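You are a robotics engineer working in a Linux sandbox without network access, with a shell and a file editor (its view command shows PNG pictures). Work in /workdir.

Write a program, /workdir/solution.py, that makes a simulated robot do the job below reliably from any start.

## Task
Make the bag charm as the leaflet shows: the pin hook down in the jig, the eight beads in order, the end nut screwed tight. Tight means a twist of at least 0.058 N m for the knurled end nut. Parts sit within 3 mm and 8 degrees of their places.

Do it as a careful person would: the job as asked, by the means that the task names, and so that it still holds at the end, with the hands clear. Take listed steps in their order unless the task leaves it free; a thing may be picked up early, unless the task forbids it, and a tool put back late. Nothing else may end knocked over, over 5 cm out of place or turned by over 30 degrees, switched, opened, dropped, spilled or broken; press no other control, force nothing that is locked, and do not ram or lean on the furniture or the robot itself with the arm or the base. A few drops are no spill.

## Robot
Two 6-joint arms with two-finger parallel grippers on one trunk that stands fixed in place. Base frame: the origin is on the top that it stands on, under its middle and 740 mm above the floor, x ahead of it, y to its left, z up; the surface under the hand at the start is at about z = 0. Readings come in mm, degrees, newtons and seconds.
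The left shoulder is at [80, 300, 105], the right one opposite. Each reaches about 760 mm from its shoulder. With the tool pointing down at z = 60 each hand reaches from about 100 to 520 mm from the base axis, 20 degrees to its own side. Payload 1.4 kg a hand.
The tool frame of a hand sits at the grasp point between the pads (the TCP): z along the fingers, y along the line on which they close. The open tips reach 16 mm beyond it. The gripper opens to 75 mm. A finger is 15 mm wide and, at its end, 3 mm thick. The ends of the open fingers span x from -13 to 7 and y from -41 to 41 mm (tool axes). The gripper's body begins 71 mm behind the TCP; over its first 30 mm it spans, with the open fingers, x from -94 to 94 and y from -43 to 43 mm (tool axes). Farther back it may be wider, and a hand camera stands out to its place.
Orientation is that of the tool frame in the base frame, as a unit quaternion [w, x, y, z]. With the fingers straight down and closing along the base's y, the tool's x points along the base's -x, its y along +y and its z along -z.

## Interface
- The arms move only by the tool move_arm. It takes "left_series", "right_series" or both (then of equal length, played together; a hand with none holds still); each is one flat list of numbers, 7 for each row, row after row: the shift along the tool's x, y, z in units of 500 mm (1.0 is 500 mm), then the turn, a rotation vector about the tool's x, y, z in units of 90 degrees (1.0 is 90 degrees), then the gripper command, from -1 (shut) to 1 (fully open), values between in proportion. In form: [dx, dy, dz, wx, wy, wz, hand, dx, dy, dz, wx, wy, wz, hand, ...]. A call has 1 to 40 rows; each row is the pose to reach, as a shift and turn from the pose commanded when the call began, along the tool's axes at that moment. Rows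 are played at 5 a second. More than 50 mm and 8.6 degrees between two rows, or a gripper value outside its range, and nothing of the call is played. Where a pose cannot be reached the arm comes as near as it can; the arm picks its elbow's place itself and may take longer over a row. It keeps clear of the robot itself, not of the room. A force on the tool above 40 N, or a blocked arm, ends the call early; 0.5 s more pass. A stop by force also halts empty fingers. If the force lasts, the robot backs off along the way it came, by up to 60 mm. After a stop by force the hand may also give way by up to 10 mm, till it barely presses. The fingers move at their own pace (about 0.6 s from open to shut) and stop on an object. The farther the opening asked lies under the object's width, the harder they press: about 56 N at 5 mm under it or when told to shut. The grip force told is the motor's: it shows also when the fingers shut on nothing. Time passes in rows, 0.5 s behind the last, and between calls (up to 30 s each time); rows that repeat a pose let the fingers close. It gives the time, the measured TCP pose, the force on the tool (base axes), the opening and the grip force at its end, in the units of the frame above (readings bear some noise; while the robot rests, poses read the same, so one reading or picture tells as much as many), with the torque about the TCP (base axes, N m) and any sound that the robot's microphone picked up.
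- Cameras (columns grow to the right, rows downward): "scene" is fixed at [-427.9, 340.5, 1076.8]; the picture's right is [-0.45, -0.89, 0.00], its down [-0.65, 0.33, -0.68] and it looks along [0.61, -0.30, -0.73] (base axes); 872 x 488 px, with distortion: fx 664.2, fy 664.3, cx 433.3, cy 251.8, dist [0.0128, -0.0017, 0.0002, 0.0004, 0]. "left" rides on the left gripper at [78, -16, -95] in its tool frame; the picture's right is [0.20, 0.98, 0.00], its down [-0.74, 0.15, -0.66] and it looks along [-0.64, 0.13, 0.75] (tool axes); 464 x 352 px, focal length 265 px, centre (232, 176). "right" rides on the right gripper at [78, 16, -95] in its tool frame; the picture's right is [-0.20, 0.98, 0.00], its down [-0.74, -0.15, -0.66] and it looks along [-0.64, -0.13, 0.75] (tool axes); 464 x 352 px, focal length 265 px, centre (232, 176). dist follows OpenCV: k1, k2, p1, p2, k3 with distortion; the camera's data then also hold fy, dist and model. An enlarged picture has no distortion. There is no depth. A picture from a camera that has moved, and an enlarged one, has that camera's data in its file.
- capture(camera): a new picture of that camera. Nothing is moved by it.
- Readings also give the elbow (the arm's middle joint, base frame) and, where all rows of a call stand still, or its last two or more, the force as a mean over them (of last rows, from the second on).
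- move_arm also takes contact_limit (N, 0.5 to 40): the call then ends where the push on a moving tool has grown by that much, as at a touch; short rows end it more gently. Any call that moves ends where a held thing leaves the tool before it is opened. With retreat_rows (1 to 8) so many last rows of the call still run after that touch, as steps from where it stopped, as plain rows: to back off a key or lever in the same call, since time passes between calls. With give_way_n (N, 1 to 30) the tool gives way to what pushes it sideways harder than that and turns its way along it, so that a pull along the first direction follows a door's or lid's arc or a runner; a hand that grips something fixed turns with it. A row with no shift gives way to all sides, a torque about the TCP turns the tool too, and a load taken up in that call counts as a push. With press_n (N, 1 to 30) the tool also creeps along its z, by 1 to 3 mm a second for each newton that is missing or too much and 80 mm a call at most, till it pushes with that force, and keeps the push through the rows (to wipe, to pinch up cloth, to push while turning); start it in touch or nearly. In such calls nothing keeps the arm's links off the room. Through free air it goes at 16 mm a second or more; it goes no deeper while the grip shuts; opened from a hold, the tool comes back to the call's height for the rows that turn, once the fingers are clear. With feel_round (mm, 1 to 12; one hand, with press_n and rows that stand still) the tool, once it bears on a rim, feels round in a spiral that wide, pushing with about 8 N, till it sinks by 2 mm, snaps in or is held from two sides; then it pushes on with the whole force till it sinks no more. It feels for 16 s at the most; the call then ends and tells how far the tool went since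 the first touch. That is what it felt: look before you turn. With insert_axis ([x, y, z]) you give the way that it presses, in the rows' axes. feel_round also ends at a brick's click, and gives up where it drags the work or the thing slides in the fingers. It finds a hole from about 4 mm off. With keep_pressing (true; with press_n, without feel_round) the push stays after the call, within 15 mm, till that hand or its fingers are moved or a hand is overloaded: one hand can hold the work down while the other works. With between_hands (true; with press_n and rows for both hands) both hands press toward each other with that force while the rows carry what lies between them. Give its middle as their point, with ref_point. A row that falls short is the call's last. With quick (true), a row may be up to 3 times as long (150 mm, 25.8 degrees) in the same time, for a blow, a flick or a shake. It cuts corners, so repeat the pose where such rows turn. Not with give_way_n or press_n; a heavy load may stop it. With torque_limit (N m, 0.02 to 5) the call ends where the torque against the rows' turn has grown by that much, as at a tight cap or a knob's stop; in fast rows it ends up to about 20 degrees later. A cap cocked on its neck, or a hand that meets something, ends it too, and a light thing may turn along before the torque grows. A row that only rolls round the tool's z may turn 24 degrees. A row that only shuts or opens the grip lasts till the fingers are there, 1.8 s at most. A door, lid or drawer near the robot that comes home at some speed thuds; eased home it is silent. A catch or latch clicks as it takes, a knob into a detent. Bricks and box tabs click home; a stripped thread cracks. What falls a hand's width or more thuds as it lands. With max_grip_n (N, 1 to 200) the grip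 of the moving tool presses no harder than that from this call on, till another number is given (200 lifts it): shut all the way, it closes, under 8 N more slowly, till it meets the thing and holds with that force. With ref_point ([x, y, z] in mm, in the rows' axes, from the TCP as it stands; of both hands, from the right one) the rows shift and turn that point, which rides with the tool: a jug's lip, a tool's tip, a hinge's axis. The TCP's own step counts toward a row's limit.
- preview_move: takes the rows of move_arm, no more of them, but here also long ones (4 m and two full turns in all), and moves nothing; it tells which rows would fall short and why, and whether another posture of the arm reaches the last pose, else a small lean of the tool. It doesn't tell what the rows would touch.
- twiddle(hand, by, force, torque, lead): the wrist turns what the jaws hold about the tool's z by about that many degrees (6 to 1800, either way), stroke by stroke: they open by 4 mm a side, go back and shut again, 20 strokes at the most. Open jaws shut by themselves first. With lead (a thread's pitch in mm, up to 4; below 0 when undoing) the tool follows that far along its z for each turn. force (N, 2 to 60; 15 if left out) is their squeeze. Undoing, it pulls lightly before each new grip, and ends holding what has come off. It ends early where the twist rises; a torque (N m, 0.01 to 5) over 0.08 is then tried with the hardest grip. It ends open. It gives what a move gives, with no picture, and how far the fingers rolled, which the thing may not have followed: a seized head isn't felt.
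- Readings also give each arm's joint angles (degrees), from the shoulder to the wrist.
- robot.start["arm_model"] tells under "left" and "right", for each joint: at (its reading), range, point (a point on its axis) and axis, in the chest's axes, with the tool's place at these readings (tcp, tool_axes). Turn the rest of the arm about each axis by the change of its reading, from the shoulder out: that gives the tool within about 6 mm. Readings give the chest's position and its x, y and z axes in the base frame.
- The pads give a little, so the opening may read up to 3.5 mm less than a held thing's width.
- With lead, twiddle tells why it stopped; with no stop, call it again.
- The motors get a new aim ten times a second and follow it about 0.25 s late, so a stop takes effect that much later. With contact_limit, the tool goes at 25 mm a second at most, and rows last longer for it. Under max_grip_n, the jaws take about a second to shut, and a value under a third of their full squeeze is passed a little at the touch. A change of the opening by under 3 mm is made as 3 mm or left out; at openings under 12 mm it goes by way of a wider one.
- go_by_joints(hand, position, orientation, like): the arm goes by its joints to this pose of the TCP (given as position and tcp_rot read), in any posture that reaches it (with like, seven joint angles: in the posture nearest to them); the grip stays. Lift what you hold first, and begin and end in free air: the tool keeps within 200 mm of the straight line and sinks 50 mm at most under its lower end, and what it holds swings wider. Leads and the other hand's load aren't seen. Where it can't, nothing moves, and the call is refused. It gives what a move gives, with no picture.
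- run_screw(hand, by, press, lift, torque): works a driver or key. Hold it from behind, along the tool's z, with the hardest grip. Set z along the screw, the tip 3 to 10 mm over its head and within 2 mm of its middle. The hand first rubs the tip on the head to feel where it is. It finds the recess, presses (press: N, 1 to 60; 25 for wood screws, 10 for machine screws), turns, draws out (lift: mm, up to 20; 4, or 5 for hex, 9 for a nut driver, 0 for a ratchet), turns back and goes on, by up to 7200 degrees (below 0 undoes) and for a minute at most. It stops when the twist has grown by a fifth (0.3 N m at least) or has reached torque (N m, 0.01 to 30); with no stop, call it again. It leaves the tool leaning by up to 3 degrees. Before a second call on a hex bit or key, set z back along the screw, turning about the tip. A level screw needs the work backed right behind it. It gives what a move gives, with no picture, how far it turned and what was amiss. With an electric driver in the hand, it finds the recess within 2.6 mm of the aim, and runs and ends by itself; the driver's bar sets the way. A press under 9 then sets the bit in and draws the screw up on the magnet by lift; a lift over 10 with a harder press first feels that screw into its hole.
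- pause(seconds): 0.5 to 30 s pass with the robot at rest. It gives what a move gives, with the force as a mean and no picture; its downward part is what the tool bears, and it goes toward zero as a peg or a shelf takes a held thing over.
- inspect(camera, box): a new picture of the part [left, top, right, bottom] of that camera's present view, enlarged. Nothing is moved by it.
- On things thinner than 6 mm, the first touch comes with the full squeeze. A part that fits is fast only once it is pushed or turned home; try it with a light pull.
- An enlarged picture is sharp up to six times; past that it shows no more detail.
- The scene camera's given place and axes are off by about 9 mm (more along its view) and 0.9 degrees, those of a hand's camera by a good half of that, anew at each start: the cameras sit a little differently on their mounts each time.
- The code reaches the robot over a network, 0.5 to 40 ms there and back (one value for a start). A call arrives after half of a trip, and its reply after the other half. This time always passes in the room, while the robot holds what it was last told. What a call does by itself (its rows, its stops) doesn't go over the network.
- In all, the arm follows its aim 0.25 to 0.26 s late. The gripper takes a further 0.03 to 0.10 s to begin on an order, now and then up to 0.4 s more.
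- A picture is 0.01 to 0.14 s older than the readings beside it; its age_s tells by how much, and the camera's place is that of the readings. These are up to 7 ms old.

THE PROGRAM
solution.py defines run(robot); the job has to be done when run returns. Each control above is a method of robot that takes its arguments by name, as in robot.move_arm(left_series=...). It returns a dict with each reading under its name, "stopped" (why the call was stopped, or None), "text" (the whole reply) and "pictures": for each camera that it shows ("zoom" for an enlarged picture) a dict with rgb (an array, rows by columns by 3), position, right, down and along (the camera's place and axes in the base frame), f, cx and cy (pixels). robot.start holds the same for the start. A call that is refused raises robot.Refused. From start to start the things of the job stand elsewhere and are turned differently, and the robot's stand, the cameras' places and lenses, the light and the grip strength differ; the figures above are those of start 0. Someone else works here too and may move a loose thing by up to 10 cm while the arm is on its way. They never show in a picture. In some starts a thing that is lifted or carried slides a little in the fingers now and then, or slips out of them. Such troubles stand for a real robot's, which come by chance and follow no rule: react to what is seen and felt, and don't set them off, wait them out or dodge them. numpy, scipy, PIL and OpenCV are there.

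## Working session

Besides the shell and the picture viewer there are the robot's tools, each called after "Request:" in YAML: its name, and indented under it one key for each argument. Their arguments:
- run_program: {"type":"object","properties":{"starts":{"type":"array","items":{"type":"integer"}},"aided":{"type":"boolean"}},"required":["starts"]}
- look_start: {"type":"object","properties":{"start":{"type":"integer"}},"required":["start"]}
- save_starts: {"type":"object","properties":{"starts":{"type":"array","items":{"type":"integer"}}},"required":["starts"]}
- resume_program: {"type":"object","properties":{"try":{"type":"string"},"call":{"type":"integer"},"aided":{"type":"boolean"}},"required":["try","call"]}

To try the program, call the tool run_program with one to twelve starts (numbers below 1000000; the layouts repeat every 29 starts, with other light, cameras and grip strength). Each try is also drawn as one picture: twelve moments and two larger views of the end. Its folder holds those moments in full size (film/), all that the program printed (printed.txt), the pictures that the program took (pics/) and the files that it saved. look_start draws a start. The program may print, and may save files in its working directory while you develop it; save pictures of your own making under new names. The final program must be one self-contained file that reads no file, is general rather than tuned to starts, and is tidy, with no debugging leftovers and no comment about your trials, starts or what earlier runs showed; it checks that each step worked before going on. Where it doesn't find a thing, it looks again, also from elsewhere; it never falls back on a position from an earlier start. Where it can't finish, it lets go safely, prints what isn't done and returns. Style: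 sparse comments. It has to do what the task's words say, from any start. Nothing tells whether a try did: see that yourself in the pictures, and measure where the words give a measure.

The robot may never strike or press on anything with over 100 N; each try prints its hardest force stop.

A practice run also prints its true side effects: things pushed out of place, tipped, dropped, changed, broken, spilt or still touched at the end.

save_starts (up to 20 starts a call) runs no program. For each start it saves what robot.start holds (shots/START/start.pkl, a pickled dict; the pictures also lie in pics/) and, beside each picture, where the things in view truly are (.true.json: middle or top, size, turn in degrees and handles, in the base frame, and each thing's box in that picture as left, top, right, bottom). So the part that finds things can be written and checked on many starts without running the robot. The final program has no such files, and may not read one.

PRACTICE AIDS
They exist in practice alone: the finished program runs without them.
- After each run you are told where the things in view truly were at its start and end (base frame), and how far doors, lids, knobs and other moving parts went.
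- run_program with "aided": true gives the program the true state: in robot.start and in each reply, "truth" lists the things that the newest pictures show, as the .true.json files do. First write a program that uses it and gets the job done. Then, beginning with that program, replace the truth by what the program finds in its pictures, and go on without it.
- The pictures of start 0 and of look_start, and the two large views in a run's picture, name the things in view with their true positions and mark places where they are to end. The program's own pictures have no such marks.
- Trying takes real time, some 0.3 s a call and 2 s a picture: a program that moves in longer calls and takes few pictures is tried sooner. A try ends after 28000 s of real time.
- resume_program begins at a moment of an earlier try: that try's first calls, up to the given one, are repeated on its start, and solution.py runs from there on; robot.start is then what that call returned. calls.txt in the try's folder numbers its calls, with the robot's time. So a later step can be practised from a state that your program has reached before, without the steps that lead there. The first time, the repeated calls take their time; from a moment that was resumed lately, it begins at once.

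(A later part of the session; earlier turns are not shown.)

```bash
cd /workdir; cat src/job.py | sed -n 1,420p
```

```text
# ---------------------------------------------------------------- handling

GRIP = 25
SLOT = Raised(JIG, -JIG_TOP)


def refit(bench, part, views):
    """Corrects a resting part's pose by the close-ups taken on the way to it."""
    kind, view = part.kind, views[-1]
    poses = [(part.p, spin(2, yaw * DEG) @ part.R) for yaw in (np.arange(-9, 10, 1.5) if kind is PIN else [0])]
    fit = search(view, kind.shape, poses, (12 if kind is PIN else 8) / len(views), [4, 4, 4, 0.03, 0.03, 0.03])
    if fit is None or fit.score < 0.2:
        raise Trouble(f"the {kind.name} part is not where it was")
    if unit(view.eye - fit.p)[2] < 0.3 and kind is not PIN:
        part.p = Fit(views[-1:], kind.shape, (fit.p, part.R), [8, 8, 8, 0.01, 0.01, 0.02]).p
    elif len(views) == 1 and kind is not PIN:
        part.p, part.R = settle(bench, view, kind, fit.pose)
    else:
        fit = Fit(views, kind.shape, fit.pose, [2, 2, 0.4, 0.01, 0.01, 0.02], prior=part.pose)
        part.p, part.R = fit.p, fit.R if kind is PIN else part.R


def pull_off(bench, grasp, board, p, R):
    """Twists a held bead off its peg under a steady pull while the other hand, at this pose, holds the board down."""
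    arm, helper, (place, axes) = grasp.arm, bench.other(grasp.arm), grasp.held()
    yaws = free_swings(bench, grasp, board)
    to_and_fro = spin(2, np.r_[yaws[yaws > 0], yaws[::-1], yaws[yaws <= 0]]) @ axes
    try:
        bench.travel(helper, helper.reach(p - 90 * R[:, 2], R)[0], 12.0, grip=0)
        helper.go(p, R, tries=2)
        helper.shift(-21 * UP, step=4.0)
        arm.set_grip(0, max_grip_n=200)
        for rise in np.arange(14, 44, 1.5):
            arm.line(*grasp.tool(place + rise * UP, axes), step=3.0)
            arm.play(arm.reach(*grasp.tool(place + rise * UP, to_and_fro))[0])
            check_held(grasp)
            if rise > 17 and not arm.strayed(4.5):
                return
        raise Trouble("the bead does not come off its peg")
    except Trouble:
        arm.shift((place - grasp.held()[0] + 3 * UP) * UP, step=3.0)
        release(bench, grasp, (place, axes))
        raise
    finally:
        helper.shift(21 * UP)
        helper.back_off(90)


def take(bench, grasp, board=None):
    """Picks a part up; from a board's peg if that board is given."""
    arm, part, prop = grasp.arm, grasp.part, board and propping(bench, grasp, board)
    p, R = grasp.tool(*part.pose)
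    bench.travel(arm, arm.reach(p - LIFT * R[:, 2], R)[0], grip=grasp.opening)
    views = []
    for back in (15, 0):
        views.append(bench.close_up(arm, *((part.at(15), 50) if part.kind is PIN else (part.p, 24))))
        refit(bench, part, views)
        p, R = grasp.tool(*part.pose)
        arm.go(p - back * R[:, 2], R)
    arm.set_grip(0, max_grip_n=GRIP)
    if not grasp.holds():
        arm.set_grip(grasp.opening)
        arm.back_off(RETREAT)
        raise Trouble(f"the fingers did not shut on the {part.kind.name} part")
    grasp.note(*part.pose)
    grasp.home, bench.grasp = arm.pose, grasp
    bench.remove(part)
    if prop:
        pull_off(bench, grasp, board, *prop[1:])
    if arm.may_shift(lift_from(arm, p)):
        arm.shift(lift_from(arm, p))
    else:
        arm.back_off(LIFT)
    check_held(grasp)


def check_held(grasp):
    if not grasp.holds():
        raise Trouble(f"the {grasp.part.kind.name} part is not in the fingers")


def release(bench, grasp, pose):
    arm, part = grasp.arm, grasp.part
    arm.set_grip(grasp.width + 10)
    arm.load, (part.p, part.R) = arm.load[:0], pose
    bench.remove(part)
    bench.add(part)
    arm.back_off(RETREAT)


def carry(bench, grasp, goal):
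    """Takes the held part to the first place of its goal; gives the axes and the last place."""
    found = goal(grasp)
    if found is None:
        raise Trouble(f"the {grasp.part.kind.name} part sits badly in the fingers")
    _, R, first, last = found
    way = first - grasp.held()[0]
    if norm(way[:2]) < 20 and way[2] > 0:
        grasp.arm.shift(way[2] * UP)
    bench.travel(grasp.arm, grasp.arm.reach(*grasp.tool(first, R))[0], 15.0)
    check_held(grasp)
    return R, last


def put_down(bench, grasp, goal):
    R, place = carry(bench, grasp, goal)
    grasp.bring(place, R, tries=2)
    release(bench, grasp, (place, R))
    bench.grasp = None


def watches(bench, arm, target):
    eye, axes = arm.camera_pose(arm.joints)
    return (norm(target - eye) < 460 and angle_between(target - eye, axes[:, 2]) < 35 * DEG
            and bench.sight(eye, target, [bench.other(arm)], bench.charm(), 12.0) > 0.05)


def anchored_view(bench, camera, middle, radius, shape, pose):
    """A close-up, slid so that a thing at rest shows where it is known to be; None if that is not seen."""
    view = bench.close_up(camera, middle, radius)
    spread = [8, 8, 3, 0.003, 0.003, 0.003] if shape is SLOT else [8, 8, 0.1, 0.003, 0.003, 0.02]
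    for reach in (4.5, 10):
        fit = search(view, shape, [pose], reach, spread, axes_along(unit(pose[0] - view.eye)), grain=0.3)
        if fit and fit.score > 0.48:
            break
    if fit is None or fit.score < 0.25 or (shape is SLOT and fit.one_sided > 0.87):
        return None
    view.slide(pose[0] - fit.p)
    return view


def spot_held(view, grasp, shape, guesses, swung=True):
    """Fits the held part near one of these poses; it may have slid and swung between the pads."""
    arm, pads, closing = grasp.arm, grasp.pads, grasp.arm.pose[1][:, 1]
    plane = (pads + view.eye - arm.camera_pose(arm.joints)[0], closing) if view.camera is arm else None
    for reach, swings in ((7, [0]), (12, np.arange(-32, 33, 8) if swung else [0])):
        turns = [turn(swing * DEG * closing) for swing in swings]
        poses = [(pads + swing @ (place - pads), swing @ axes) for swing in turns for place, axes in guesses]
        fit = search(view, shape, poses, reach, [5, 5, 5] + [0.08 if swung else 0.03] * 3, grain=0.3, count=4, plane=plane)
        if fit and fit.score > 0.45:
            break
    return fit if fit and fit.score > 0.27 and fit.evidence > 1 else None


def asideness(way, rays):
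    return np.max([np.abs(np.sin(bearing(way) - bearing(ray))) for ray in rays] or [0], 0)


def measure(bench, grasp, middle, radius, anchor):
    """Sees the held part beside an anchor at rest in two views that agree, and notes its pose."""
    arm, observer, kind = grasp.arm, bench.other(grasp.arm), grasp.part.kind
    shape, pose, closing = SHANK if kind is PIN else kind.shape, grasp.held(), arm.pose[1][:, 1]
    sights, tried = [], []

    def merit(way):
        aside = asideness(way, [ray for _, _, ray in sights[:1]])
        behind_finger = np.maximum(np.abs(way @ closing) - 0.7, 0) * (kind is not PIN)
        repeated = sum(np.maximum(way @ other - 0.85, 0) for other in tried)
        return 3 * np.minimum(aside, 0.85) - 2 * np.abs(way[:, 2] - 0.3) - 8 * (behind_finger + repeated)

    check_held(grasp)
    for attempt in range(7):
        camera = observer if attempt else arm
        if attempt > 1:
            bench.look(middle, merit, (190, 240, 300, 370, 440), bench.charm(), 12.0)
        elif attempt and not watches(bench, observer, middle):
            continue
        tried.append(unit(camera.camera_pose(camera.joints)[0] - middle))
        view = anchored_view(bench, camera, middle, radius, *anchor)
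        fit = view and spot_held(view, grasp, shape, [pose] + [grasp.held()] * bool(sights), kind is PIN or not sights)
        if not fit or (kind is not PIN and fit.shown < 0.4 and attempt < 4):
            continue
        ray = unit(view.eye - fit.p)
        sights.append((view, fit, ray))
        pose = (fit if kind is PIN else max((fit for _, fit, _ in sights), key=lambda fit: fit.evidence)).pose
        for other_view, other_fit, other_ray in sights[:-1]:
            normal = np.cross(ray, other_ray)
            skew = abs((fit.p - other_fit.p) @ unit(normal))
            apart = asideness(ray, [other_ray]) if attempt < 4 else norm(normal)
            if apart > 0.5 and skew < (3.0 if kind is PIN else 1.5) + 0.5 * max(attempt - 2, 0):
                views, p = [other_view, view], meeting_point([other_view.eye, view.eye], [other_ray, ray])
                p, R = Fit(views, shape, (p, pose[1]), [2, 2, 2, 0.03, 0.03, 0.03], reach=0.9).pose
                if grasp.slip(p, R) < 12 + attempt:
                    grasp.note(p, rolled(views, (p, R)).R if kind is PIN else R)
                    return grasp.held()
    raise Trouble(f"the held {kind.name} part was not seen from two sides")


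def beside_pin(bench, grasp):
    """Whether a camera shows the pin running past the held bead and not into it."""
    kind, (p, R) = grasp.part.kind, grasp.held()
    below = rod(-kind.height / 2 - 22, -kind.height / 2 - 2, 0.5)
    bare = (p - bench.pin.at(bench.stack_top()))[2] - kind.height / 2
    for arm in bench.arms.values():
        if bare > 20 and (arm is grasp.arm or watches(bench, arm, p)):
            view = bench.close_up(arm, p - 10 * UP, 36)
            bead = spot_held(view, grasp, kind.shape, [(p, R)])
            into, wire = (bead and search(view, below, [(bead.p, bench.pin.R)], reach, [5] * 3 + [0.03] * 3, grain=0.3)
                          for reach in (2, 16))
            if into and wire and into.score < 0.45 and wire.score > 0.5:
                if abs((wire.p - bead.p) @ unit(np.cross(UP, view.eye - p))) > 6:
                    return True
    return False


def squared(kind, held, R):
    """The axes that a held part is to take: R, or for a round one the nearest with that axis."""
    if kind.square or kind is PIN:
        return R
    return turn(np.cross(held[:, 2], R[:, 2])) @ held


def align(bench, grasp, goal, place, R, *what):
    """Brings the held part to a pose beside an anchor, by sight; gives its axes."""
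    kind, off = grasp.part.kind, np.inf
    for attempt in range(7):
        R = squared(kind, grasp.held()[1], R)
        if norm(rotvec(R @ grasp.held()[1].T)) > 12 * DEG:
            R = carry(bench, grasp, goal)[0]
        grasp.bring(place, R)
        p, axes = measure(bench, grasp, *what)
        off = norm(across(p - place, R[:, 2])) + 0.25 * norm(rotvec(axes @ squared(kind, axes, R).T)) / DEG
        if off < 1.0 + 0.2 * attempt and abs((p - place) @ R[:, 2]) < 2:
            return squared(kind, axes, R)
    raise Trouble(f"the {kind.name} part stays {off:.1f} mm off its line")


def lower(grasp, places, R, step=3.0):
    """Takes the held part down through the places; tells whether nothing was in its way."""
    for place in places:
        grasp.bring(place, R, step=step, tries=1)
        if (grasp.held()[0] - place)[2] > 3.5:
            return False
    return True


def sweep(grasp, centre, yaw):
    """Turns the hand about the vertical through centre."""
    start = bearing((grasp.arm.aimed_pose[1] @ grasp.R)[:, 0])
    angle = wrap(yaw - start)
    yaws = start + np.linspace(0, angle, int(abs(angle) / (8 * DEG)) + 2)
    grasp.arm.play(grasp.arm.reach(*grasp.tool(centre, spin(2, yaws)))[0])


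# --------------------------------------------------------------- the charm

def charm_anchor(bench, height, depth):
    """The charm's shape from depth under a height upward, and its pose about that height."""
    pin, low = bench.pin, height - depth
    shapes = [Stack(levels)] if (levels := bench.levels(low)) else []
    if bench.charm()[-1].kind is not NUT:
        low = max(low, bench.stack_top())
        shapes += [Raised(POINT, PIN_TIP)] + [rod(low, PIN_TIP - 10, 0.5)] * bool(low < PIN_TIP - 12)
    return Raised(Group(*shapes), -height), (pin.at(height), pin.R)


def anchor_under(bench, kind, place):
    """The shape and pose of what shows of the charm just under a part at this place."""
    pin, middle = bench.pin, (place - bench.pin.p)[2]
    top = middle - kind.height / 2
    levels = [(shape, z) for shape, z in bench.levels(top - 24) if z < top]
    return Raised(Stack(levels + [(kind.shape, middle)], len(levels)), -top), (pin.at(top), pin.R)


def confirm(bench, part, least=0.25):
    """Whether a part shows in its place on the charm."""
    kind, tried = part.kind, []
    middle, shape = (part.p + 15 * UP, SHANK) if kind is PIN else (part.p, kind.shape)
    anchor = anchor_under(bench, kind, part.p) if len(bench.charm()) > 2 else (SLOT, seat_of(bench, PIN))
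    for arm in [*bench.arms.values(), None, None]:
        if arm is None:
            arm = bench.look(middle, lambda way: slanting(tried)(way) - 2 * way[:, 2], (240, 300), bench.charm(), 15.0)
        elif not watches(bench, arm, middle):
            continue
        tried.append(unit(arm.camera_pose(arm.joints)[0] - middle))
        view = anchored_view(bench, arm, middle, 36, *anchor)
        poses = upright_poses(kind, part.p) if kind.square else [part.pose]
        fit = view and search(view, shape, poses, 3, [1, 1, 0.1, 0.02, 0.02, 0.04], axes_along(tried[-1]), grain=0.3)
        if fit and fit.score > least and norm(fit.p - part.p) < (3.5 if kind is NUT else 2):
            return fit
    return None


def gauged_view(bench, arm, middle, radius):
    """A close-up whose camera is placed and turned by one of the jig; None if the jig does not show."""
    p, R = seat_of(bench, PIN)
    gauge = anchored_view(bench, arm, p - 12 * UP, 60, SLOT, (p, R))
    if gauge is None:
        return None
    jig = Fit([gauge], SLOT, (p, R), [3, 3, 3, 0.03, 0.03, 0.03])
    view, swing = bench.close_up(arm, middle, radius), R @ jig.R.T
    view.slide(p + swing @ (gauge.eye - jig.p) - view.eye)
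    view.axes = swing @ view.axes
    return view


def charm_views(bench, middle, radius):
    """Yields gauged close-ups of the charm from across the slot, each from another side."""
    slot, tried = bench.jig[1][:, 0], []

    def merit(way):
        return 3 * np.minimum(asideness(way, [slot]), 0.85) + slanting(tried)(way) - way[:, 2]

    for _ in range(4):
        arm = bench.look(bench.pin.at(55), merit, (300, 370), bench.charm(), 15.0, either=bool(tried))
        tried.append(unit(arm.camera_pose(arm.joints)[0] - bench.pin.p))
        view = gauged_view(bench, arm, middle, radius)
        if view:
            yield view


def stance(bench, allowed=1.8):
    """The pose of the pin, which can lean along the slot; None if it does not show.

    A tip that is farther off than allowed is looked at twice.
    """
    pin, shape, views = bench.pin, charm_anchor(bench, 0.0, 0.0)[0], []
    leans = turn(np.arange(-24, 25, 1.5)[:, None] * DEG * bench.jig[1][:, 1])
    poses = [(pin.p + 19 * (lean[:, 2] - UP), lean @ pin.R) for lean in leans]
    for view in charm_views(bench, pin.at(70), 88):
        fit = search(view, shape, poses, 2, [1, 0.3, 0.4, 0.0003, 0.1, 0.02], bench.jig[1], grain=0.7, others=views)
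        if fit and fit.score > 0.25:
            if views or norm((fit.p + PIN_TIP * fit.R[:, 2] - pin.p)[:2]) < allowed:
                return fit.pose
            views.append(view)
    return None


def nudge(bench, grasp, anchor, pose, wanted):
    """Takes hold of a part of the charm that has this pose and sets it to the wanted one."""
    arm, (p, R) = grasp.arm, grasp.tool(*pose)
    bench.travel(arm, arm.reach(p - 30 * R[:, 2], R)[0], 12.0, grip=grasp.opening)
    arm.go(p, R, step=6.0)
    view = anchored_view(bench, arm, pose[0], 30, *anchor)
    error = arm.camera_pose(arm.joints)[0] - view.eye if view else 0
    grasp.bring(pose[0] + error, pose[1])
    arm.set_grip(0, max_grip_n=GRIP)
    grasp.bring(wanted[0] + error, wanted[1], step=3.0, tries=2)
    arm.set_grip(grasp.opening)
    arm.back_off(RETREAT)


def square_up(bench, cube):
    """Turns the cube on the charm square to the jig, less what tightening will turn it."""
    wanted, allowed = (bench.jig[1], 4.0) if bench.tight else (bench.jig[1] @ spin(2, 2.5 * DEG), 2.5)
    shape = Stack([(part.kind.shape, (part.p - cube.p)[2]) for part in bench.charm() if part.p[2] >= cube.p[2]], 1)
    for attempt in range(4):
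        fits = (search(view, shape, upright_poses(cube.kind, cube.p), 4, [2, 2, 0.4, 0.01, 0.01, 0.2], grain=0.3)
                for view in charm_views(bench, cube.p, 25))
        fit = next((fit for fit in fits if fit and fit.score > 0.25), None)
        if fit is None:
            raise Trouble("the cube does not show on the charm")
        off = wrap(bearing(fit.R[:, 0]) - bearing(wanted[:, 0]), np.pi / 2)
        cube.R = spin(2, off) @ wanted
        grasp = abs(off) > (allowed + 0.5 * attempt) * DEG and plan(bench, cube, lambda grasp: (slant_merit(grasp),))
        if not grasp:
            if abs(off) > 7 * DEG:
                raise Trouble("there is no room to turn the cube")
            return
        bench.tight = bench.tight and abs(off) < 9 * DEG    # the nut may turn back with the cube
        nudge(bench, grasp, (shape, cube.pose), cube.pose, (cube.p, wanted))
    raise Trouble("the cube does not stay square")


def straighten(bench):
    """Stands the pin upright if it leans, and squares the cube on it."""
    pin, top = bench.pin, bench.charm()[-1]
    part = top if top.kind is NUT else pin
    height = (top.p - pin.p)[2] if top.kind is NUT else max(PIN_TIP - 12, bench.stack_top() + 8.5)
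    for allowed in (1.8, 2.0, 2.3, 2.6):
        pose = stance(bench, allowed)
        if pose is None:
            raise Trouble("the pin does not show in the jig")
        p, R = pose
        if norm((p + PIN_TIP * R[:, 2] - pin.p)[:2]) < allowed:
            cube = next((part for part in bench.charm() if part.kind.square), None)
            return cube and square_up(bench, cube)
        grasp, yaws = crown_grasp(bench, part, pin.at(height))
        crown = np.r_[p[:2], JIG_TOP] + height * R[:, 2]
        grasp.opening, upright = 36.0, spin(2, yaws[len(yaws) // 2])
        anchor = charm_anchor(bench, height, 35)[0], (crown, R)
        nudge(bench, grasp, anchor, (crown, axes_along(R[:, 2]) @ upright), (pin.at(height), upright))
    raise Trouble("the pin leans in the jig")


def nut_gap(bench, arm, expected):
    """The gap under the nut on the pin, as the arm's camera shows it; None if it does not."""
    top = bench.stack_top()
    place = bench.pin.at(top + expected + NUT.height / 2)
    view = anchored_view(bench, arm, place - 4 * UP, 26, *anchor_under(bench, NUT, place))
    fit = view and search(view, NUT.shape, [(place, bench.pin.R)], 7, [3, 3, 0.3, 0.03, 0.03, 0.03],
                          axes_along(unit(place - view.eye)), grain=0.3)
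    if not fit or fit.score < 0.3:
        return None
    seen = meeting_point([view.eye, place], [unit(fit.p - view.eye), UP])
    return expected + (seen - place)[2] if norm((seen - place)[:2]) < 1.2 else None


# ----------------------------------------------------------------- the job

NUT_RESTS = 4.2     # the gap under the nut before its thread takes
PITCH = 0.5
NEARLY_SEATED = 1.3
NUT_GRIP, FIRM_GRIP, FULL_GRIP = 32, 42, 200    # N
TIGHT_TWIST, AMPLE_TWIST = 0.058, 0.11          # N m


def locate(bench, kind):
    """A loose part of this kind, just seen from near."""
    near = None
    for _ in range(4):
        loose = [part for part in bench.parts if part.kind is kind and not part.placed]
        part = max(loose, key=lambda part: abs(part.R[2, 2])) if loose and near is None else find_part(bench, kind, near)
        if examine(bench, part):
            return part
        near = part.p
        bench.remove(part)
    raise Trouble(f"a {kind.name} part was not found")
```

```bash
cd /workdir; cat src/job.py | sed -n 420,740p
```

```text
    raise Trouble(f"a {kind.name} part was not found")


def restage(bench, part):
    """Puts an awkward part down anew, going nearer to the robot's own guard if there is no other way."""
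    staging, board = onto_table(bench, part), pegged_to(bench, part)
    goal = (lambda grasp: staging(grasp) and propping(bench, grasp, board)) if board else staging
    for daring in (0.0, 12.0, 24.0, 40.0):
        bench.daring = daring
        grasp = plan(bench, part, goal, anyhow=not board)
        if grasp:
            take(bench, grasp, board)
            return put_down(bench, grasp, staging)
        for arm in bench.arms.values():
            bench.park(arm)
    raise Trouble(f"the {part.kind.name} part cannot be reached")


def fetch(bench, kind, goal):
    """Picks a part up so that it can reach its goal."""
    for _ in range(5):
        bench.daring = 0.0
        if kind is PIN:
            find_pin(bench)
        part = bench.pin if kind is PIN else locate(bench, kind)
        grasp = not pegged_to(bench, part) and plan(bench, part, goal)
        if grasp:
            take(bench, grasp)
            return grasp
        restage(bench, part)
    raise Trouble(f"the {kind.name} part could not be set right")


def seat_of(bench, kind):
    """The pose of the next part on the charm."""
    if kind is PIN:
        return bench.jig[0] + JIG_TOP * UP, bench.jig[1]
    return bench.pin.at(bench.stack_top() + kind.height / 2 + (kind is NUT) * NUT_RESTS / 2), bench.pin.R


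def leave(bench, grasp, pose):
    """Lets go of a part on the charm and checks that it is there."""
    release(bench, grasp, pose)
    if not confirm(bench, grasp.part):
        raise Trouble(f"the {grasp.part.kind.name} part is not in its place")
    bench.grasp = None


def stand_pin(bench):
    goal = into_jig(bench)
    grasp = fetch(bench, PIN, goal)
    R, seat = carry(bench, grasp, goal)
    for _ in range(4):
        R = align(bench, grasp, goal, seat + (5 - HOOK_END) * UP, R, seat + 18 * UP, 36, (SLOT, seat_of(bench, PIN)))
        if lower(grasp, seat + np.array([[22], [15], [8], [-0.5]]) * UP, R):
            grasp.part.placed = True
            leave(bench, grasp, (seat, R))
            return straighten(bench)
    raise Trouble("the hook does not go into the slot")


def over_tip(bench, grasp, goal, R):
    """Lines the held part up just over the pin's tip; gives its axes."""
    pin, half = bench.pin, grasp.part.kind.height / 2
    anchor = charm_anchor(bench, PIN_TIP, 40)
    for gap in (12, 10 if grasp.part.kind.square else 5):
        R = align(bench, grasp, goal, pin.at(PIN_TIP + gap + half), R, pin.at(PIN_TIP + 4), 30, anchor)
    return R


def lift_off(bench, grasp):
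    """Raises a part that is held at the jig until it is clear of the slot or the pin."""
    kind, p = grasp.part.kind, grasp.held()[0]
    clear = JIG_TOP + (8 - HOOK_END if kind is PIN else PIN_TIP + 15 + kind.height / 2)
    if norm((p - bench.jig[0])[:2]) < 30 and p[2] < clear:
        grasp.arm.shift((clear - p[2]) * UP)


def thread(bench, kind):
    pin, (seat, _) = bench.pin, seat_of(bench, kind)
    goal = onto_pin(bench, kind, (seat - pin.p)[2] + 1)
    grasp = fetch(bench, kind, goal)
    R, last = carry(bench, grasp, goal)
    through = pin.at(PIN_TIP - min(8 + kind.height / 2, PIN_TIP - (seat - pin.p)[2] - 1))
    for _ in range(4):
        R = over_tip(bench, grasp, goal, R)
        if lower(grasp, [pin.at(PIN_TIP + kind.height / 2 - 6), through], R) and not beside_pin(bench, grasp):
            break
        lift_off(bench, grasp)
    else:
        raise Trouble(f"the {kind.name} bead does not go on the pin")
    grasp.part.placed = True
    bench.make_room(grasp.arm, grasp.arm.reach(*grasp.tool(np.linspace(through, last, 4), R))[0], 8)
    grasp.bring(last, R, step=6.0, tries=1)
    leave(bench, grasp, (seat, R))
    if kind.square:
        straighten(bench)


def start_nut(bench):
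    """Sets the nut on the pin and gives it a first turn under a light push."""
    rest = bench.pin.at(bench.stack_top() + NUT_RESTS + NUT.height / 2)
    goal = onto_thread(bench, rest - 2 * UP)
    grasp = fetch(bench, NUT, goal)
    arm, R = grasp.arm, carry(bench, grasp, goal)[0]
    for _ in range(4):
        R = over_tip(bench, grasp, goal, R)
        lower(grasp, [rest + 3 * UP, rest], R, 2.0)
        grasp.part.placed = True    # the thread may have caught, and lifting the nut would then pull the pin out
        gaps = (nut_gap(bench, camera, NUT_RESTS) for camera in (arm, bench.other(arm))
                if camera is arm or watches(bench, camera, rest))
        gap = next((gap for gap in gaps if gap is not None), NUT_RESTS)
        if gap < NUT_RESTS + 3:
            break
        grasp.part.placed = False
        lift_off(bench, grasp)
    else:
        raise Trouble("the nut does not go on the pin")
    p, axes = arm.aimed_pose
    centre, yaws = p + axes @ grasp.p - (gap - NUT_RESTS + 2) * UP, clear_turns(bench, grasp, rest - 2 * UP)
    if len(yaws):
        bench.make_room(arm, arm.reach(*grasp.tool(centre, spin(2, yaws)))[0], 10)
        sweep(grasp, centre, yaws[-1])
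    leave(bench, grasp, seat_of(bench, NUT))
    straighten(bench)


def sound_out(bench, grasp, yaws):
    """Swings the open hand over the nut; gives where the seated nut's middle is for this arm, and the arm's sag."""
    arm, top, errors, sags = grasp.arm, bench.stack_top(), [], []
    above = grasp.part.p + 22 * UP
    anchor = anchor_under(bench, NUT, grasp.part.p)
    bench.park(bench.other(arm), arm.reach(*grasp.tool(above, spin(2, yaws)))[0])
    bench.travel(arm, arm.reach(*grasp.tool(above, spin(2, yaws[-1])))[0], 12.0, grip=grasp.opening)
    for yaw in np.linspace(yaws[-1], yaws[0], 4):
        sweep(grasp, above, yaw)
        sags.append(arm.aimed_pose[0] - arm.pose[0])
        view = anchored_view(bench, arm, bench.pin.at(top), 28, *anchor)
        if view:
            seen = Fit([view], *anchor, [8, 8, 8, 0.02, 0.02, 0.02]).p
            errors.append(arm.camera_pose(arm.joints)[0] - view.eye + seen - anchor[1][0])
    if len(errors) < 3:
        raise Trouble("the top of the charm was not seen")
    return bench.pin.at(top + NUT.height / 2) + np.mean(errors, 0), np.mean(sags, 0)


def idle_twist(grasp, centre, yaws):
    """The twist that the motors' own friction shows at the end of a stroke with open fingers."""
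    twists = []
    for _ in range(3):
        sweep(grasp, centre, yaws[-1])
        twists.append(grasp.arm.twist(grasp.held()[0]))
        sweep(grasp, centre, yaws[0])
    return np.mean(twists)


def grip_nut(grasp, place, yaw, squeeze):
    """Shuts the fingers on the nut alone, going higher where they meet the wider bead under it."""
    for rise in (0, 2, 4):
        grasp.bring(place + rise * UP, spin(2, yaw), step=6.0, tolerance=1.2, tries=2)
        grasp.arm.set_grip(0, max_grip_n=squeeze)
        if NUT.width - 4 < grasp.arm.opening < NUT.width + 0.5:
            return rise
        grasp.arm.set_grip(grasp.opening)
    raise Trouble("the fingers do not shut on the nut")


def has_stalled(gaps, stride, turns):
    """Whether the nut has all but stopped sinking over so many turns; gaps has one entry, or None, for each stroke."""
    count = int(turns / stride) + 2
    seen = [(number, gap) for number, gap in enumerate(gaps[-count:]) if gap is not None]
    return len(gaps) >= count and len(seen) >= 0.8 * count and np.polyfit(*zip(*seen), 1)[0] > -0.3 * PITCH * stride


def screw(bench):
    """Runs the nut down stroke by stroke until it sits on the beads and the pads slip on it under a rise in twist."""
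    nut = bench.charm()[-1]
    grasp, yaws = crown_grasp(bench, nut, nut.p)
    arm, (seated, sag) = grasp.arm, sound_out(bench, grasp, yaws)
    gap, stride = NUT_RESTS / 2, (yaws[0] - yaws[-1]) / (2 * np.pi)
    idle, gaps, twists = idle_twist(grasp, seated + sag + 20 * UP, yaws), [], [0.0] * 3
    for stroke in range(int(20 / stride)):
        gaps.append(nut_gap(bench, arm, gap))
        gap = gap if gaps[-1] is None else max(gaps[-1], 0.0)
        twist, low = np.mean(twists[-3:]), gap < NEARLY_SEATED
        if low and twist > TIGHT_TWIST and has_stalled(gaps, stride, 1.0 if twist > AMPLE_TWIST else 4.0):
            print(f"The nut is seated and holds a twist of {twist:.2f} N m.")
            bench.tight, nut.p = True, bench.pin.at(bench.stack_top() + NUT.height / 2)
            return arm.shift(RETREAT * UP)
        if gaps[-4:] == [None] * 4 or has_stalled(gaps, stride, 5):
            break
        squeeze = (FULL_GRIP if has_stalled(gaps, stride, 2.5) else FIRM_GRIP) if low else NUT_GRIP
        seated = seated + grip_nut(grasp, seated + gap * UP, yaws[0], squeeze) * UP / 2
        centre = seated + sag + gap * UP
        sweep(grasp, centre - min(2 + 0.2 * stroke, 4) * (gap > NUT_RESTS - 1) * UP, yaws[-1])
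        twists.append(arm.twist(seated) - idle if low else 0.0)
        arm.set_grip(grasp.opening)
        sweep(grasp, centre, yaws[0])
    raise Trouble("the nut does not come tight")


def edge_away(bench, arm):
    """Shifts an arm out from close by the robot's own body, by the best free way that the robot's guard allows."""
    p, R = arm.aimed_pose
    ways = [30 * unit(np.array(way, float)) for way in itertools.product((-1, 0, 1), (-1, 0, 1), (0, 1)) if any(way)]
    for way in sorted(ways, key=lambda way: -leeway(arm, arm.reach(p + way, R)[0], bench.other(arm)))[:6]:
        centres, radii = arm.spheres(arm.reach(p + np.linspace(0.25, 1, 4)[:, None] * way, R)[0], arm.opening)
        if (bench.distance(centres[..., :-3, :]) - radii[:-3]).min() > 5 and arm.may_shift(way):
            return arm.shift(way)


def let_go(bench):
    """Empties the hands and backs them off; a part that is not on the charm is put down."""
    grasp = bench.grasp
    if grasp and len(grasp.arm.load):
        arm, part = grasp.arm, grasp.part
        if part.placed or arm.opening < 0.8:
            return release(bench, grasp, grasp.held())
        grasp.width = arm.opening
        lift_off(bench, grasp)
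        first, second = [onto_table(bench, part), back_home][::-1 if part.kind is PIN else 1]
        try:
            return put_down(bench, grasp, first)
        except Trouble:
            check_held(grasp)
            return put_down(bench, grasp, second)
    for arm in bench.arms.values():
        if arm.grip < 20:
            arm.set_grip(30)
        if bench.clearance(arm, arm.joints) < 12:
            arm.back_off(25)
        if leeway(arm, arm.joints) < 0:
            edge_away(bench, arm)


def recover(bench):
    """After a mishap: frees the hands, stands the pin upright and finds the part that was handled last."""
    let_go(bench)
    part = bench.grasp and bench.grasp.part
    there = None
    if part:
        bench.remove(part)
        if norm((part.p - bench.jig[0])[:2]) < 70:
            there = Pin(seat_of(bench, PIN)) if part.kind is PIN else Part(part.kind, seat_of(bench, part.kind))
            there.placed = True
            bench.add(there)
    try:
        for arm in bench.arms.values():
            bench.park(arm)
        if bench.charm() and (there is not bench.pin or stance(bench)):
            straighten(bench)
        if there and confirm(bench, there, 0.36):
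            part = there = None
    finally:
        bench.remove(there)
    if part and part.kind is PIN:
        find_pin(bench, part.at(60) * [1, 1, 0])
    elif part:
        find_part(bench, part.kind, part.p * [1, 1, 0] + 10 * UP)
    bench.grasp = None


def take_stock(bench):
    survey(bench)
    for kind in [KINDS[name] for name in ORDER] + [NUT]:
        if sum(part.kind is kind for part in bench.parts) < kind.count:
            hunt(bench, kind, bench.views, None, 3)


def steps_left(bench):
    """What is still to do, as names and actions."""
    steps = [("the pin", stand_pin)]
    steps += [(f"the {name} bead", lambda bench, name=name: thread(bench, KINDS[name])) for name in ORDER]
    steps += [("setting the nut on", start_nut)]
    first = [("finding the things", take_stock)] * (bench.clutter is None)
    return first + steps[len(bench.charm()):] + [("screwing the nut tight", screw)] * (not bench.tight)


def work(bench):
    """Does the steps in order and tries again after mishaps; gives the last mishap if it gives up."""
    mishaps, upset = [], False
    while True:
        steps = steps_left(bench)
        bench.setbacks = mishaps.count(len(steps))
        try:
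            if upset:
                recover(bench)
                upset = False
            elif steps:
                steps[0][1](bench)
            else:
                straighten(bench)
                if bench.tight:
                    return None
                raise Trouble("the nut may have eased")
        except Exception as mishap:
            upset = True
            mishaps.append(len(steps))
            if bench.setbacks >= 9 or len(mishaps) > 40:
                return mishap
            print(f"Trying again, as {mishap}.")


def finish(bench):
    """Does the job, draws the hands back and tells how it went."""
    mishap = work(bench)
    parkings = [lambda bench, arm=arm: bench.park(arm) for arm in bench.arms.values()]
    for ending in ([let_go, let_go] if mishap else []) + parkings:
        try:
            ending(bench)
        except Exception as trouble:
            print("A hand could not be drawn back:", trouble)
    if mishap:
        left = ", ".join(name for name, _ in steps_left(bench)) or "standing the pin upright"
        print(f"Not done: {left} ({mishap}).")
    else:
        print("The charm is made.")
```

```bash
cd /workdir; cat src/scene.py; sed -n 200,295p src/find.py
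```

```text
# --------------------------------------------------------------- the bench

class Part:
    def __init__(self, kind, pose):
        self.kind, (self.p, self.R) = kind, pose
        self.placed = False

    @property
    def pose(self):
        return self.p, self.R

    def spheres(self):
        return np.array([[0, 0, 0, 0.6 * max(self.kind.width, self.kind.height)]])

    def distance(self, points):
        x, y, z = np.moveaxis((points - self.p) @ self.R, -1, 0)
        half = self.kind.width / 2
        if self.kind.square:
            return to_box(np.stack([x, y, z], -1), 0, 0.0, half)
        d = np.stack([np.hypot(x, y) - half + 2, np.abs(z) - self.kind.height / 2 + 2], -1)
        return norm(np.maximum(d, 0)) + np.minimum(d.max(-1), 0) - 2


class Pin(Part):
    def __init__(self, pose):
        super().__init__(PIN, pose)

    def spheres(self):
        return np.array([(0, 0, z, 9) for z in np.arange(-19, PIN_TIP, 16)])

    def at(self, z):
        return self.p + z * self.R[:, 2]

    def distance(self, points):
        hook = to_box((points - self.p) @ self.R, -12.5 * UP, 0.0, np.array([8.8, 6, 15.5]))
        return np.minimum(hook, to_rod(points, self.p, self.at(PIN_TIP), 1.5))


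def to_fixture(points, pose, boxes):
    """Distance to boxes (x, y, half length, half width, height) that stand on the table."""
    local = (points - pose[0]) @ pose[1]
    return np.min([to_box(local, np.array([x, y, 0]), 0.0, np.array(half)) for x, y, *half in boxes], 0)


BOARD_BOXES = [(0, 0, 85, 60, 10)] + [(x, y, 1.5, 1.5, 16) for x in (-55, 0, 55) for y in (-30, 30)]
CLUTTER_TOP = 85.0
WALL = 535.0        # how far behind the jig the wall runs, on the leaflet's side
JIG_BOXES = [(0, 0, 40, 25, JIG_TOP), (0, 0, 62, 13, 3), (-51, 0, 5, 5, 6), (51, 0, 5, 5, 6)]
REST_BOXES = [(0, 0, 65, 20, 6), (-50, 0, 5, 20, 25), (50, 0, 5, 20, 25)]


def coarse_spheres(side, q):
    centres, radii = arm_spheres(*chain(side, q), hand_spheres(side, 75))
    keep = (radii > 8) | (np.arange(len(radii)) % 5 == 0)
    return centres[..., keep, :], radii[keep]


def between_arms(side, q, others_q):
    """How far two arms are from where the robot's own guard would keep them apart."""
    (centres, radii), (others, sizes) = coarse_spheres(side, q), coarse_spheres(OTHER[side], others_q)
    return ((norm(centres[..., None, :] - others) - sizes).min(-1) - radii).min(-1) - 52


def leeway(arm, q, other=None, daring=0.0):
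    """How far the arm is from where the robot's own guard, going by the motors' angles, would halt it."""
    centres, radii = coarse_spheres(arm.side, q)
    hand, reach = centres[..., :-10, :], radii[:-10] - daring
    gaps = [to_rod(centres, *post) - radii - margin + min(daring, 20) for post, margin in zip(POSTS, (20, 16))]
    gaps += [to_rod(hand, *post) - reach - 28 for post in POSTS[2:]] + [to_feet(hand) - reach - 16]
    gaps.append((norm(hand[..., None, :] - centres[..., None, -3:, :]) - radii[-3:]).min(-1) - reach - 10)
    wrist = chain(arm.side, q)[0][..., 3:4, :] - shoulder(arm.side)
    gaps.append(np.sum(wrist * (spin(2, q[..., :1]) @ X), -1) - 45)     # the arm is singular over its shoulder
    column = shoulder(arm.side) * [1, -1, 1]
    gaps.append(to_rod(centres, column, column + 180 * UP, 40) - radii - 48 + daring)
    apart = between_arms(arm.side, q, other.joints) + daring if other else np.inf
    return np.minimum(np.concatenate(gaps, -1).min(-1), apart)


class Bench:
    """The cameras, the arms and what is known of the things on the table."""

    def __init__(self, robot):
        self.robot = robot
        self.arms = {side: Arm(robot, side) for side in SIDE}
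        self.scene = FixedCamera(robot.start["pictures"]["scene"])
        self.cameras = [self.scene] + list(self.arms.values())
        self.tables = {}
        for camera in self.cameras:
            self.note_table(camera, robot.start["pictures"][camera.side]["rgb"])
        self.leaflet, self.leaflet_doubt = None, 0.0
        self.boards, self.jig, self.rest, self.clutter = [], None, None, None
        self.pin, self.parts, self.views = None, [], []
        self.grasp, self.tight, self.daring = None, False, 0.0
        self.setbacks, self.rng = 0, np.random.default_rng(0)

    def whim(self, count=None):
        """Noise on merits that grows with the setbacks in a step, so that it is not tried the same way again."""
        return self.rng.normal(0, 0.08 * min(max(self.setbacks - 1, 0), 4), count)

    def other(self, arm):
        return self.arms[OTHER[arm.side]]

    def add(self, part):
        if part.kind is PIN:
            self.pin = part
        else:
            self.parts.append(part)

    def remove(self, part):
        self.pin = None if part is self.pin else self.pin
        self.parts = [other for other in self.parts if other is not part]

    def charm(self):
        """The parts that are in place, from the pin up."""
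        return [part for part in [self.pin] + self.parts if part is not None and part.placed]

    def stack_top(self):
        """How far up the pin the beads reach."""
        return COLLAR + sum(part.kind.height for part in self.charm()[1:] if part.kind is not NUT)

    def levels(self, low):
        """The shapes and heights of the collar and the parts on the pin that reach above low."""
        parts = [(part.kind, (part.p - self.pin.p)[2]) for part in self.charm()[1:]]
        return [(DISC, 0.0)] * bool(low < COLLAR) + [(kind.shape, z) for kind, z in parts if z + kind.height / 2 > low]

    def note_table(self, camera, rgb):
        colour = table_colour(rgb)
        if colour is not None:
            self.tables.setdefault(camera.side, []).append(colour)

    def make_view(self, camera, picture):
        seen = self.tables.get(camera.side) or sum(self.tables.values(), [])
        view = View(camera, picture, np.median(seen, 0))
        view.hands = [(arm, view.joints if arm is camera else arm.joints, arm.opening) for arm in self.arms.values()]
        view.update()
        return view

    def capture(self, camera):
        picture = self.robot.capture(camera=camera.side)["pictures"][camera.side]
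        self.note_table(camera, picture["rgb"])
        return self.make_view(camera, picture)

    def zoom(self, camera, uv, factor):
        size = np.array(self.robot.start["pictures"][camera.side]["rgb"].shape[1::-1])
        half = size / (2 * np.clip(factor, 1, 6))
        uv = np.clip(uv, half, size - half)
        box = np.r_[uv - half, uv + half].round(2).tolist()
        return self.make_view(camera, self.robot.inspect(camera=camera.side, box=box)["pictures"]["zoom"])

    def close_up(self, camera, place, radius):
        """An enlarged picture of what lies within radius of a place."""
        picture = self.robot.start["pictures"][camera.side]
        eye, axes = camera.camera_pose(camera.joints)
        v = (place - eye) @ axes
        uv = v[:2] / v[2] * picture["f"] + [picture["cx"], picture["cy"]]
        return self.zoom(camera, uv, len(picture["rgb"]) / 2 / (radius * picture["f"] * norm(v) / v[2] ** 2))

    def robot_mask(self, view):
        """The pixels in which the robot may show."""
        mask = np.zeros(view.rgb.shape[:2], bool)
        for arm, q, opening in view.hands:
            mask |= paint_spheres(view, *arm.spheres(q, opening))
        for a, b, radius in POSTS:
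            mask |= paint_spheres(view, np.linspace(a, b, int(norm(b - a) / 25) + 2), np.full(99, radius))
        if view.camera is self.scene:
            dark = cv2.blur(view.rgb[..., 0], (5, 5)) < 0.6 * np.exp(view.table[0])
            size = int(view.f / 35)
            mask |= cv2.dilate(cv2.erode(dark.astype(np.uint8), np.ones((size, size))), np.ones((2 * size,) * 2)) > 0
        return mask

    def hidden(self, view):
        return self.robot_mask(view) | paint_hull(view, leaflet_points(*self.leaflet, self.leaflet_doubt / 2))

    def note_leaflet(self, views, doubt):
        self.leaflet, self.leaflet_doubt = find_leaflet(views, [self.robot_mask(view) for view in views]), doubt

    def fixtures(self):
        found = [(board, BOARD_BOXES) for board in self.boards] + [(self.jig, JIG_BOXES), (self.rest, REST_BOXES)]
        return [(pose, boxes) for pose, boxes in found if pose is not None]

    def ground(self, p):
        """The level of what lies under a point."""
        under = [boxes[0][4] for pose, boxes in self.fixtures() if to_fixture(p * [1, 1, 0], pose, boxes[:1]) < 0]
        return max(under, default=0.0)

    def distance(self, points, without=()):
        """From points to the nearest thing that is not an arm."""
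        foot, yaw = self.leaflet
        slide = spin(2, yaw) @ X * self.leaflet_doubt
        d = [to_leaflet(points, foot + s * slide, yaw) - self.leaflet_doubt / 4 for s in (-1, 1)]
        floor = CLUTTER_TOP if self.clutter is None else 0
        d = np.min(d + [to_feet(points, 20.0 if self.daring < 20 else 3.0), points[..., 2] - floor], 0)
        if self.jig is not None:
            centre, R = self.jig
            d = np.minimum(d, WALL - (points - centre) @ R[:, 1] * np.sign((foot - centre) @ R[:, 1]))
        low = points[..., 2] < 90
        for pose, boxes in self.fixtures():
            if not any(pose is thing for thing in without):
                near = low & (norm(points - pose[0]) < 190)
                d[near] = np.minimum(d[near], to_fixture(points[near], pose, boxes))
        if self.clutter is not None and self.daring < 20 and not any(self.clutter is thing for thing in without):
            d = np.minimum(d, np.hypot(Mosaic.at(self.clutter, points), np.maximum(points[..., 2] - CLUTTER_TOP, 0)))
        for thing in self.parts + [self.pin]:
            if thing is not None and not any(thing is other for other in without):
                near = norm(points - thing.p) < (260 if thing is self.pin else 90)
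                d[near] = np.minimum(d[near], thing.distance(points[near]))
        return d

    def clearance(self, arm, q, opening=None, without=()):
        """The least gap between the arm and anything else: as it is, or empty at the given opening."""
        if opening is None:
            hand = np.r_[hand_spheres(arm.side, max(arm.opening, arm.grip)), arm.load]
        else:
            hand = hand_spheres(arm.side, opening)
        centres, radii = arm_spheres(*arm.links(q), hand)
        room = (self.distance(centres[..., :-3, :], without) - 1.15 * radii[:-3]).min(-1)
        other = None if any(self.other(arm) is thing for thing in without) else self.other(arm)
        if other:
            bulky = (radii > 8) | (np.arange(len(radii)) % 5 == 0)
            room = np.minimum(room, (self.to_arm(other, centres[..., bulky, :]) - radii[bulky]).min(-1) - 15)
        for refused in arm.refused:
            room = np.minimum(room, 8 * (np.abs(q - refused).max(-1) / DEG - 4))
        return np.minimum(room, 4 * leeway(arm, q, other, self.daring))

    def to_arm(self, arm, points, q=None):
        centres, radii = arm.spheres(arm.joints if q is None else q, arm.opening)
        bulky = (radii > 5) | (np.arange(len(radii)) % 5 == 0)
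        return (norm(points[..., None, :] - centres[bulky]) - radii[bulky]).min(-1)

    def sight(self, eyes, target, arms, without, skip):
        """How clear the lines from eyes to the target are: the least gap beside them, per distance from it."""
        steps = skip + np.array([0, 3, 7, 12, 20, 30, 45, 60, 80, 100, 125, 150, 180, 220, 270, 330, 400, 480])
        steps = np.minimum(steps, norm(eyes - target)[..., None] - 40)
        points = target + unit(eyes - target)[..., None, :] * steps[..., None]
        gaps = np.min([self.distance(points, without)] + [self.to_arm(arm, points) for arm in arms], 0)
        return (gaps / np.minimum(steps, 60)).min(-1)

    def make_room(self, arm, q, margin):
        """Parks the other arm if it is empty and in the way of these joint angles, or of any in a row of them."""
        other = self.other(arm)
        wanted = np.minimum(self.clearance(arm, q, without=[other]), margin)
        if not len(other.load) and (self.clearance(arm, q) < wanted).any():
            self.park(other, q)

    def way(self, arm, q, margin):
        return find_path(arm.joints, q, lambda qs: self.clearance(arm, qs), margin)

    def steer(self, arm, q, margin):
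        """Takes the arm to these joint angles if a way keeps the margin, slower on a tight one."""
        path = self.way(arm, q, margin)
        if path:
            arm.follow(path[1:], min(1.7 * margin, 36.0))
        return bool(path)

    def travel(self, arm, q, margin=22.0, grip=None):
        """Takes the arm to these joint angles and this grip; the other arm gives way if it has to."""
        if grip is not None and grip < arm.grip:
            arm.set_grip(grip)
        self.make_room(arm, q, margin)
        if not self.steer(arm, q, margin):
            if not len(self.other(arm).load):
                self.park(self.other(arm), q)
            if not any(self.steer(arm, q, share * margin) for share in (0.8, 0.5)):
                raise Trouble("no clear way for the arm")
        if grip is not None and grip > arm.grip:
            arm.set_grip(grip)

    def polar_pose(self, arm, inward, radius, height, swing, tilt):
        """Joints for a pose given about the shoulder (degrees), drawn in until it is clear; or None."""
        direction = -SIDE[arm.side] * inward * DEG
        radii = np.arange(radius, 130, -20.0)
        points = shoulder(arm.side) * [1, 1, 0] + radii[:, None] * (spin(2, direction) @ X) + height * UP
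        q, room = arm.reach(points, orient(direction - SIDE[arm.side] * swing * DEG, tilt * DEG))
        good = np.flatnonzero((room > 4) & (self.clearance(arm, q) > 18))
        return q[good[0]] if len(good) else None

    def park(self, arm, others_goal=None):
        """Folds the arm beside its foot, or else stretches it away, clear of where the other arm is to go."""
        other = self.other(arm)
        goals = np.reshape([] if others_goal is None else others_goal, (-1, 6))
        for radius, inward in itertools.product((190, 370), (-60, -80, -30, 0, 30, 60, -110, 90)):
            q = self.polar_pose(arm, inward, radius, 190, 0, 15 if radius < 300 else 25)
            if q is None:
                continue
            centres, radii = arm.spheres(q, arm.opening)
            if all((self.to_arm(other, centres, goal) - radii).min() > 65 for goal in goals):
                if np.abs(q - arm.joints).max() < 3 * DEG or self.steer(arm, q, 22.0) or self.steer(arm, q, 11.0):
                    return
                raise Trouble("no clear way for the arm")
        if len(goals):
            beside, alone = (leeway(other, goals, there, self.daring).min() for there in (arm, None))
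            if beside < min(-10, alone):
                other.refused.append(goals[-1])
                raise Trouble("the arms are in each other's way")

    def viewpoint(self, arm, target, merit, ranges, without, skip, ease=1):
        """The merit of the best place for the arm's camera, how clear the sight is there, and its joint angles.

        Where room is short, the target may come to lie at a side of the picture.
        Beside a busy arm, a straight way to the place adds ease to its merit.
        """
        other = self.other(arm)
        busy = len(other.load) > 0
        sides = (0, -0.62, 0.62) if busy or self.setbacks else 0
        heading, tilt, far, side = grid(np.arange(0, 360, 10) * DEG, np.arange(-20, 75, 10) * DEG, ranges, sides)
        R, (place, axes) = orient(heading, tilt), arm.camera_in_tool()
        way = np.einsum("nij,nj->ni", R @ axes, unit(side[:, None] * X + [0, -0.17, 1]))
        eye = target - far[:, None] * way
        q, room = arm.reach(eye - R @ place, R)
        keep = (room > 6) & ((eye - R @ place)[:, 2] > 60)
        keep[keep] = self.clearance(arm, q[keep], 75, [] if busy else [other]) > 22
        if not keep.any():
            return -np.inf, -1, None
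        q, eye, far, way, side = q[keep], eye[keep], far[keep], way[keep], side[keep]
        clear = np.minimum(self.sight(eye, target, [other] * busy, without, skip), 0.15)
        score = merit(-way) + 8 * clear - far / 700 - side ** 2 - 0.15 * np.abs(q - arm.joints).max(1) + self.whim(len(q))
        best = np.argsort(-score)[:40 * ease]
        if busy:
            score[best] += ease * (self.clearance(arm, np.linspace(arm.joints, q[best], 9)[1:-1], 75).min(0) > 5)
        return score.max(), clear[score.argmax()], q[score.argmax()]

    def look(self, target, merit, ranges=(190, 240, 300, 370), without=(), skip=5.0, either=False):
        """Points an empty hand's camera at the target from the direction with most merit; gives that arm.

        The arm that is better placed is taken if it sees the target clearly, unless either is asked for.
        """
        options = {}
        for arm in sorted(self.arms.values(), key=lambda arm: abs(norm((target - shoulder(arm.side))[:2]) - 300)):
            if not len(arm.load) and (either or all(clear < 0.1 for _, clear, _ in options.values())):
                options[arm] = self.viewpoint(arm, target, merit, ranges, without, skip)
        arm = max(options, key=lambda arm: options[arm][0])
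        (_, clear, q), other = options[arm], self.other(arm)
        if q is None:
            raise Trouble("no place to look from")
        if len(other.load) and not self.way(arm, q, 11.0):
            _, clear, q = self.viewpoint(arm, target, merit, ranges, without, skip, 9)
        if self.sight(arm.camera_pose(q)[0], target, [other], without, skip) < clear - 0.01:
            self.park(other, q)
        if np.abs(q - arm.joints).max() > 4 * DEG or arm.grip < 70:
            self.travel(arm, q, grip=75)
        return arm
        yield views + scene_tiles(bench)


def find_part(bench, kind, near):
    for views in fresh_views(bench, near):
        part = hunt(bench, kind, views, near, 5)
        if part:
            return part
    raise Trouble(f"a {kind.name} part was not found")


def lay_pin(bench, view, pose):
    """The pose of a pin that shows like this and rests on its rest or on the ground."""
    p, R = pose
    uv = view.project(np.array([p, p + PIN_TIP * R[:, 2]]))
    ends = view.on_level(uv, PIN_RESTING)
    if bench.rest is None or to_fixture(ends.mean(0) * [1, 1, 0], bench.rest, REST_BOXES[:1]) > 0:
        ends = np.array([view.on_level(at, bench.ground(view.on_level(at, 10)) + r) for at, r in zip(uv, (6, 1.3))])
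    return ends[0], turn(np.cross(R[:, 2], unit(ends[1] - ends[0]))) @ R


def lying_pin(middle, way, roll):
    return middle - 60 * way, np.c_[UP, np.cross(way, UP), way] @ spin(2, roll)


def rolled(views, pose):
    """The fit of the hook at that turn about the pin's length at which it shows best."""
    p, R = pose
    fits = [Fit(views, HOOK, (p, R @ spin(2, roll * DEG)), [0.3] * 3 + [0.005, 0.005, 0.04], R, reach=0.8)
            for roll in range(-90, 90, 10)]
    return max(fits, key=lambda fit: fit.score)


def fit_lying_pin(view, middle, way):
    """The best fit of a pin that lies about a place and points roughly one way; None if that is out of view."""
    poses = [lying_pin(middle, spin(2, yaw * DEG) @ way, roll) for yaw in np.arange(-6, 7, 1.5) for roll in (0, np.pi / 2)]
    fits = [search(view, shape, poses, 40, [6, 6, 6, 0.05, 0.05, 0.05], grain=0.7, count=4)
            for shape in (PIN.shape, PIN_ENDS)]
    return None if None in fits else max(fits, key=lambda fit: fit.score)


def examine_hook(bench, p, R):
    """Looks closely for the collar and hook of a pin at about this pose; notes its pose and tells whether they show."""
    arm = bench.look(p, lambda ways: slanting([])(ways) - 2 * np.abs(ways @ R[:, 2] + 0.4), without=[bench.pin], skip=12.0)
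    view = bench.close_up(arm, p, 40)
    for reach in (12, 28):
        fit = search(view, SHANK, [(p, R)], reach, [3, 3, 3, 0.003, 0.01, 0.01], R[:, [2, 0, 1]])
        hook = fit and rolled([view], fit.pose)
        if hook and min(hook.score, fit.score) > 0.25 and abs(hook.R[:, 1] @ unit(view.eye - p)) > 0.2:
            bench.pin = Pin(lay_pin(bench, view, hook.pose))
            return True
    return False


def examine_pin(bench, middle, way):
    """Looks for the pin about a place, along a direction either way; notes its pose and tells whether it is there."""
    tried = []
    for _ in range(2):
        arm = bench.look(middle, lambda ways: slanting(tried)(ways) - np.abs(ways @ way), (300, 370), [bench.pin], 12.0)
        view = bench.close_up(arm, middle, 120)
        tried.append(unit(view.eye - middle))
        fits = filter(None, (fit_lying_pin(view, middle, sense * way) for sense in (-1, 1)))
        if any(examine_hook(bench, *lay_pin(bench, view, fit.pose)) for fit in sorted(fits, key=lambda fit: -fit.score)):
            return True
    return False


def streaks(bench, views):
    """The middles and directions of thin straight streaks on the table, the plainest first."""
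    found = []
    for view in views:
        mosaic = Mosaic([view], [bench.hidden(view)], 4)
        odd = mosaic.oddness() * cv2.erode(mosaic.seen.astype(np.uint8), np.ones((5, 5)))
        free = to_fixture(mosaic.places, bench.jig, JIG_BOXES) > 10
        found += mosaic.rectangles(odd * free, np.array([60, 2.6]), 3)
    lines = []
    for score, (p, R) in sorted(found, key=lambda line: -line[0]):
        if score > 0.04 and all(norm(across(p - q, way)) > 15 or abs(R[:, 0] @ way) < 0.98 for q, way in lines):
            lines.append((p + 4 * UP, R[:, 0]))
    return lines


def find_pin(bench, near=None):
    if bench.pin is not None:
        near = bench.pin.at(60)
        if examine_pin(bench, near, unit(bench.pin.R[:, 2] * [1, 1, 0])):
            return
    elif near is None and bench.rest is not None:
        near = bench.rest[0] + PIN_RESTING * UP
        if examine_pin(bench, near, bench.rest[1][:, 0]):
            return
    bench.pin = None
    for views in fresh_views(bench, near):
        if any(examine_pin(bench, *line) for line in streaks(bench, views)[:4]):
            return
    raise Trouble("the pin was not found")
```

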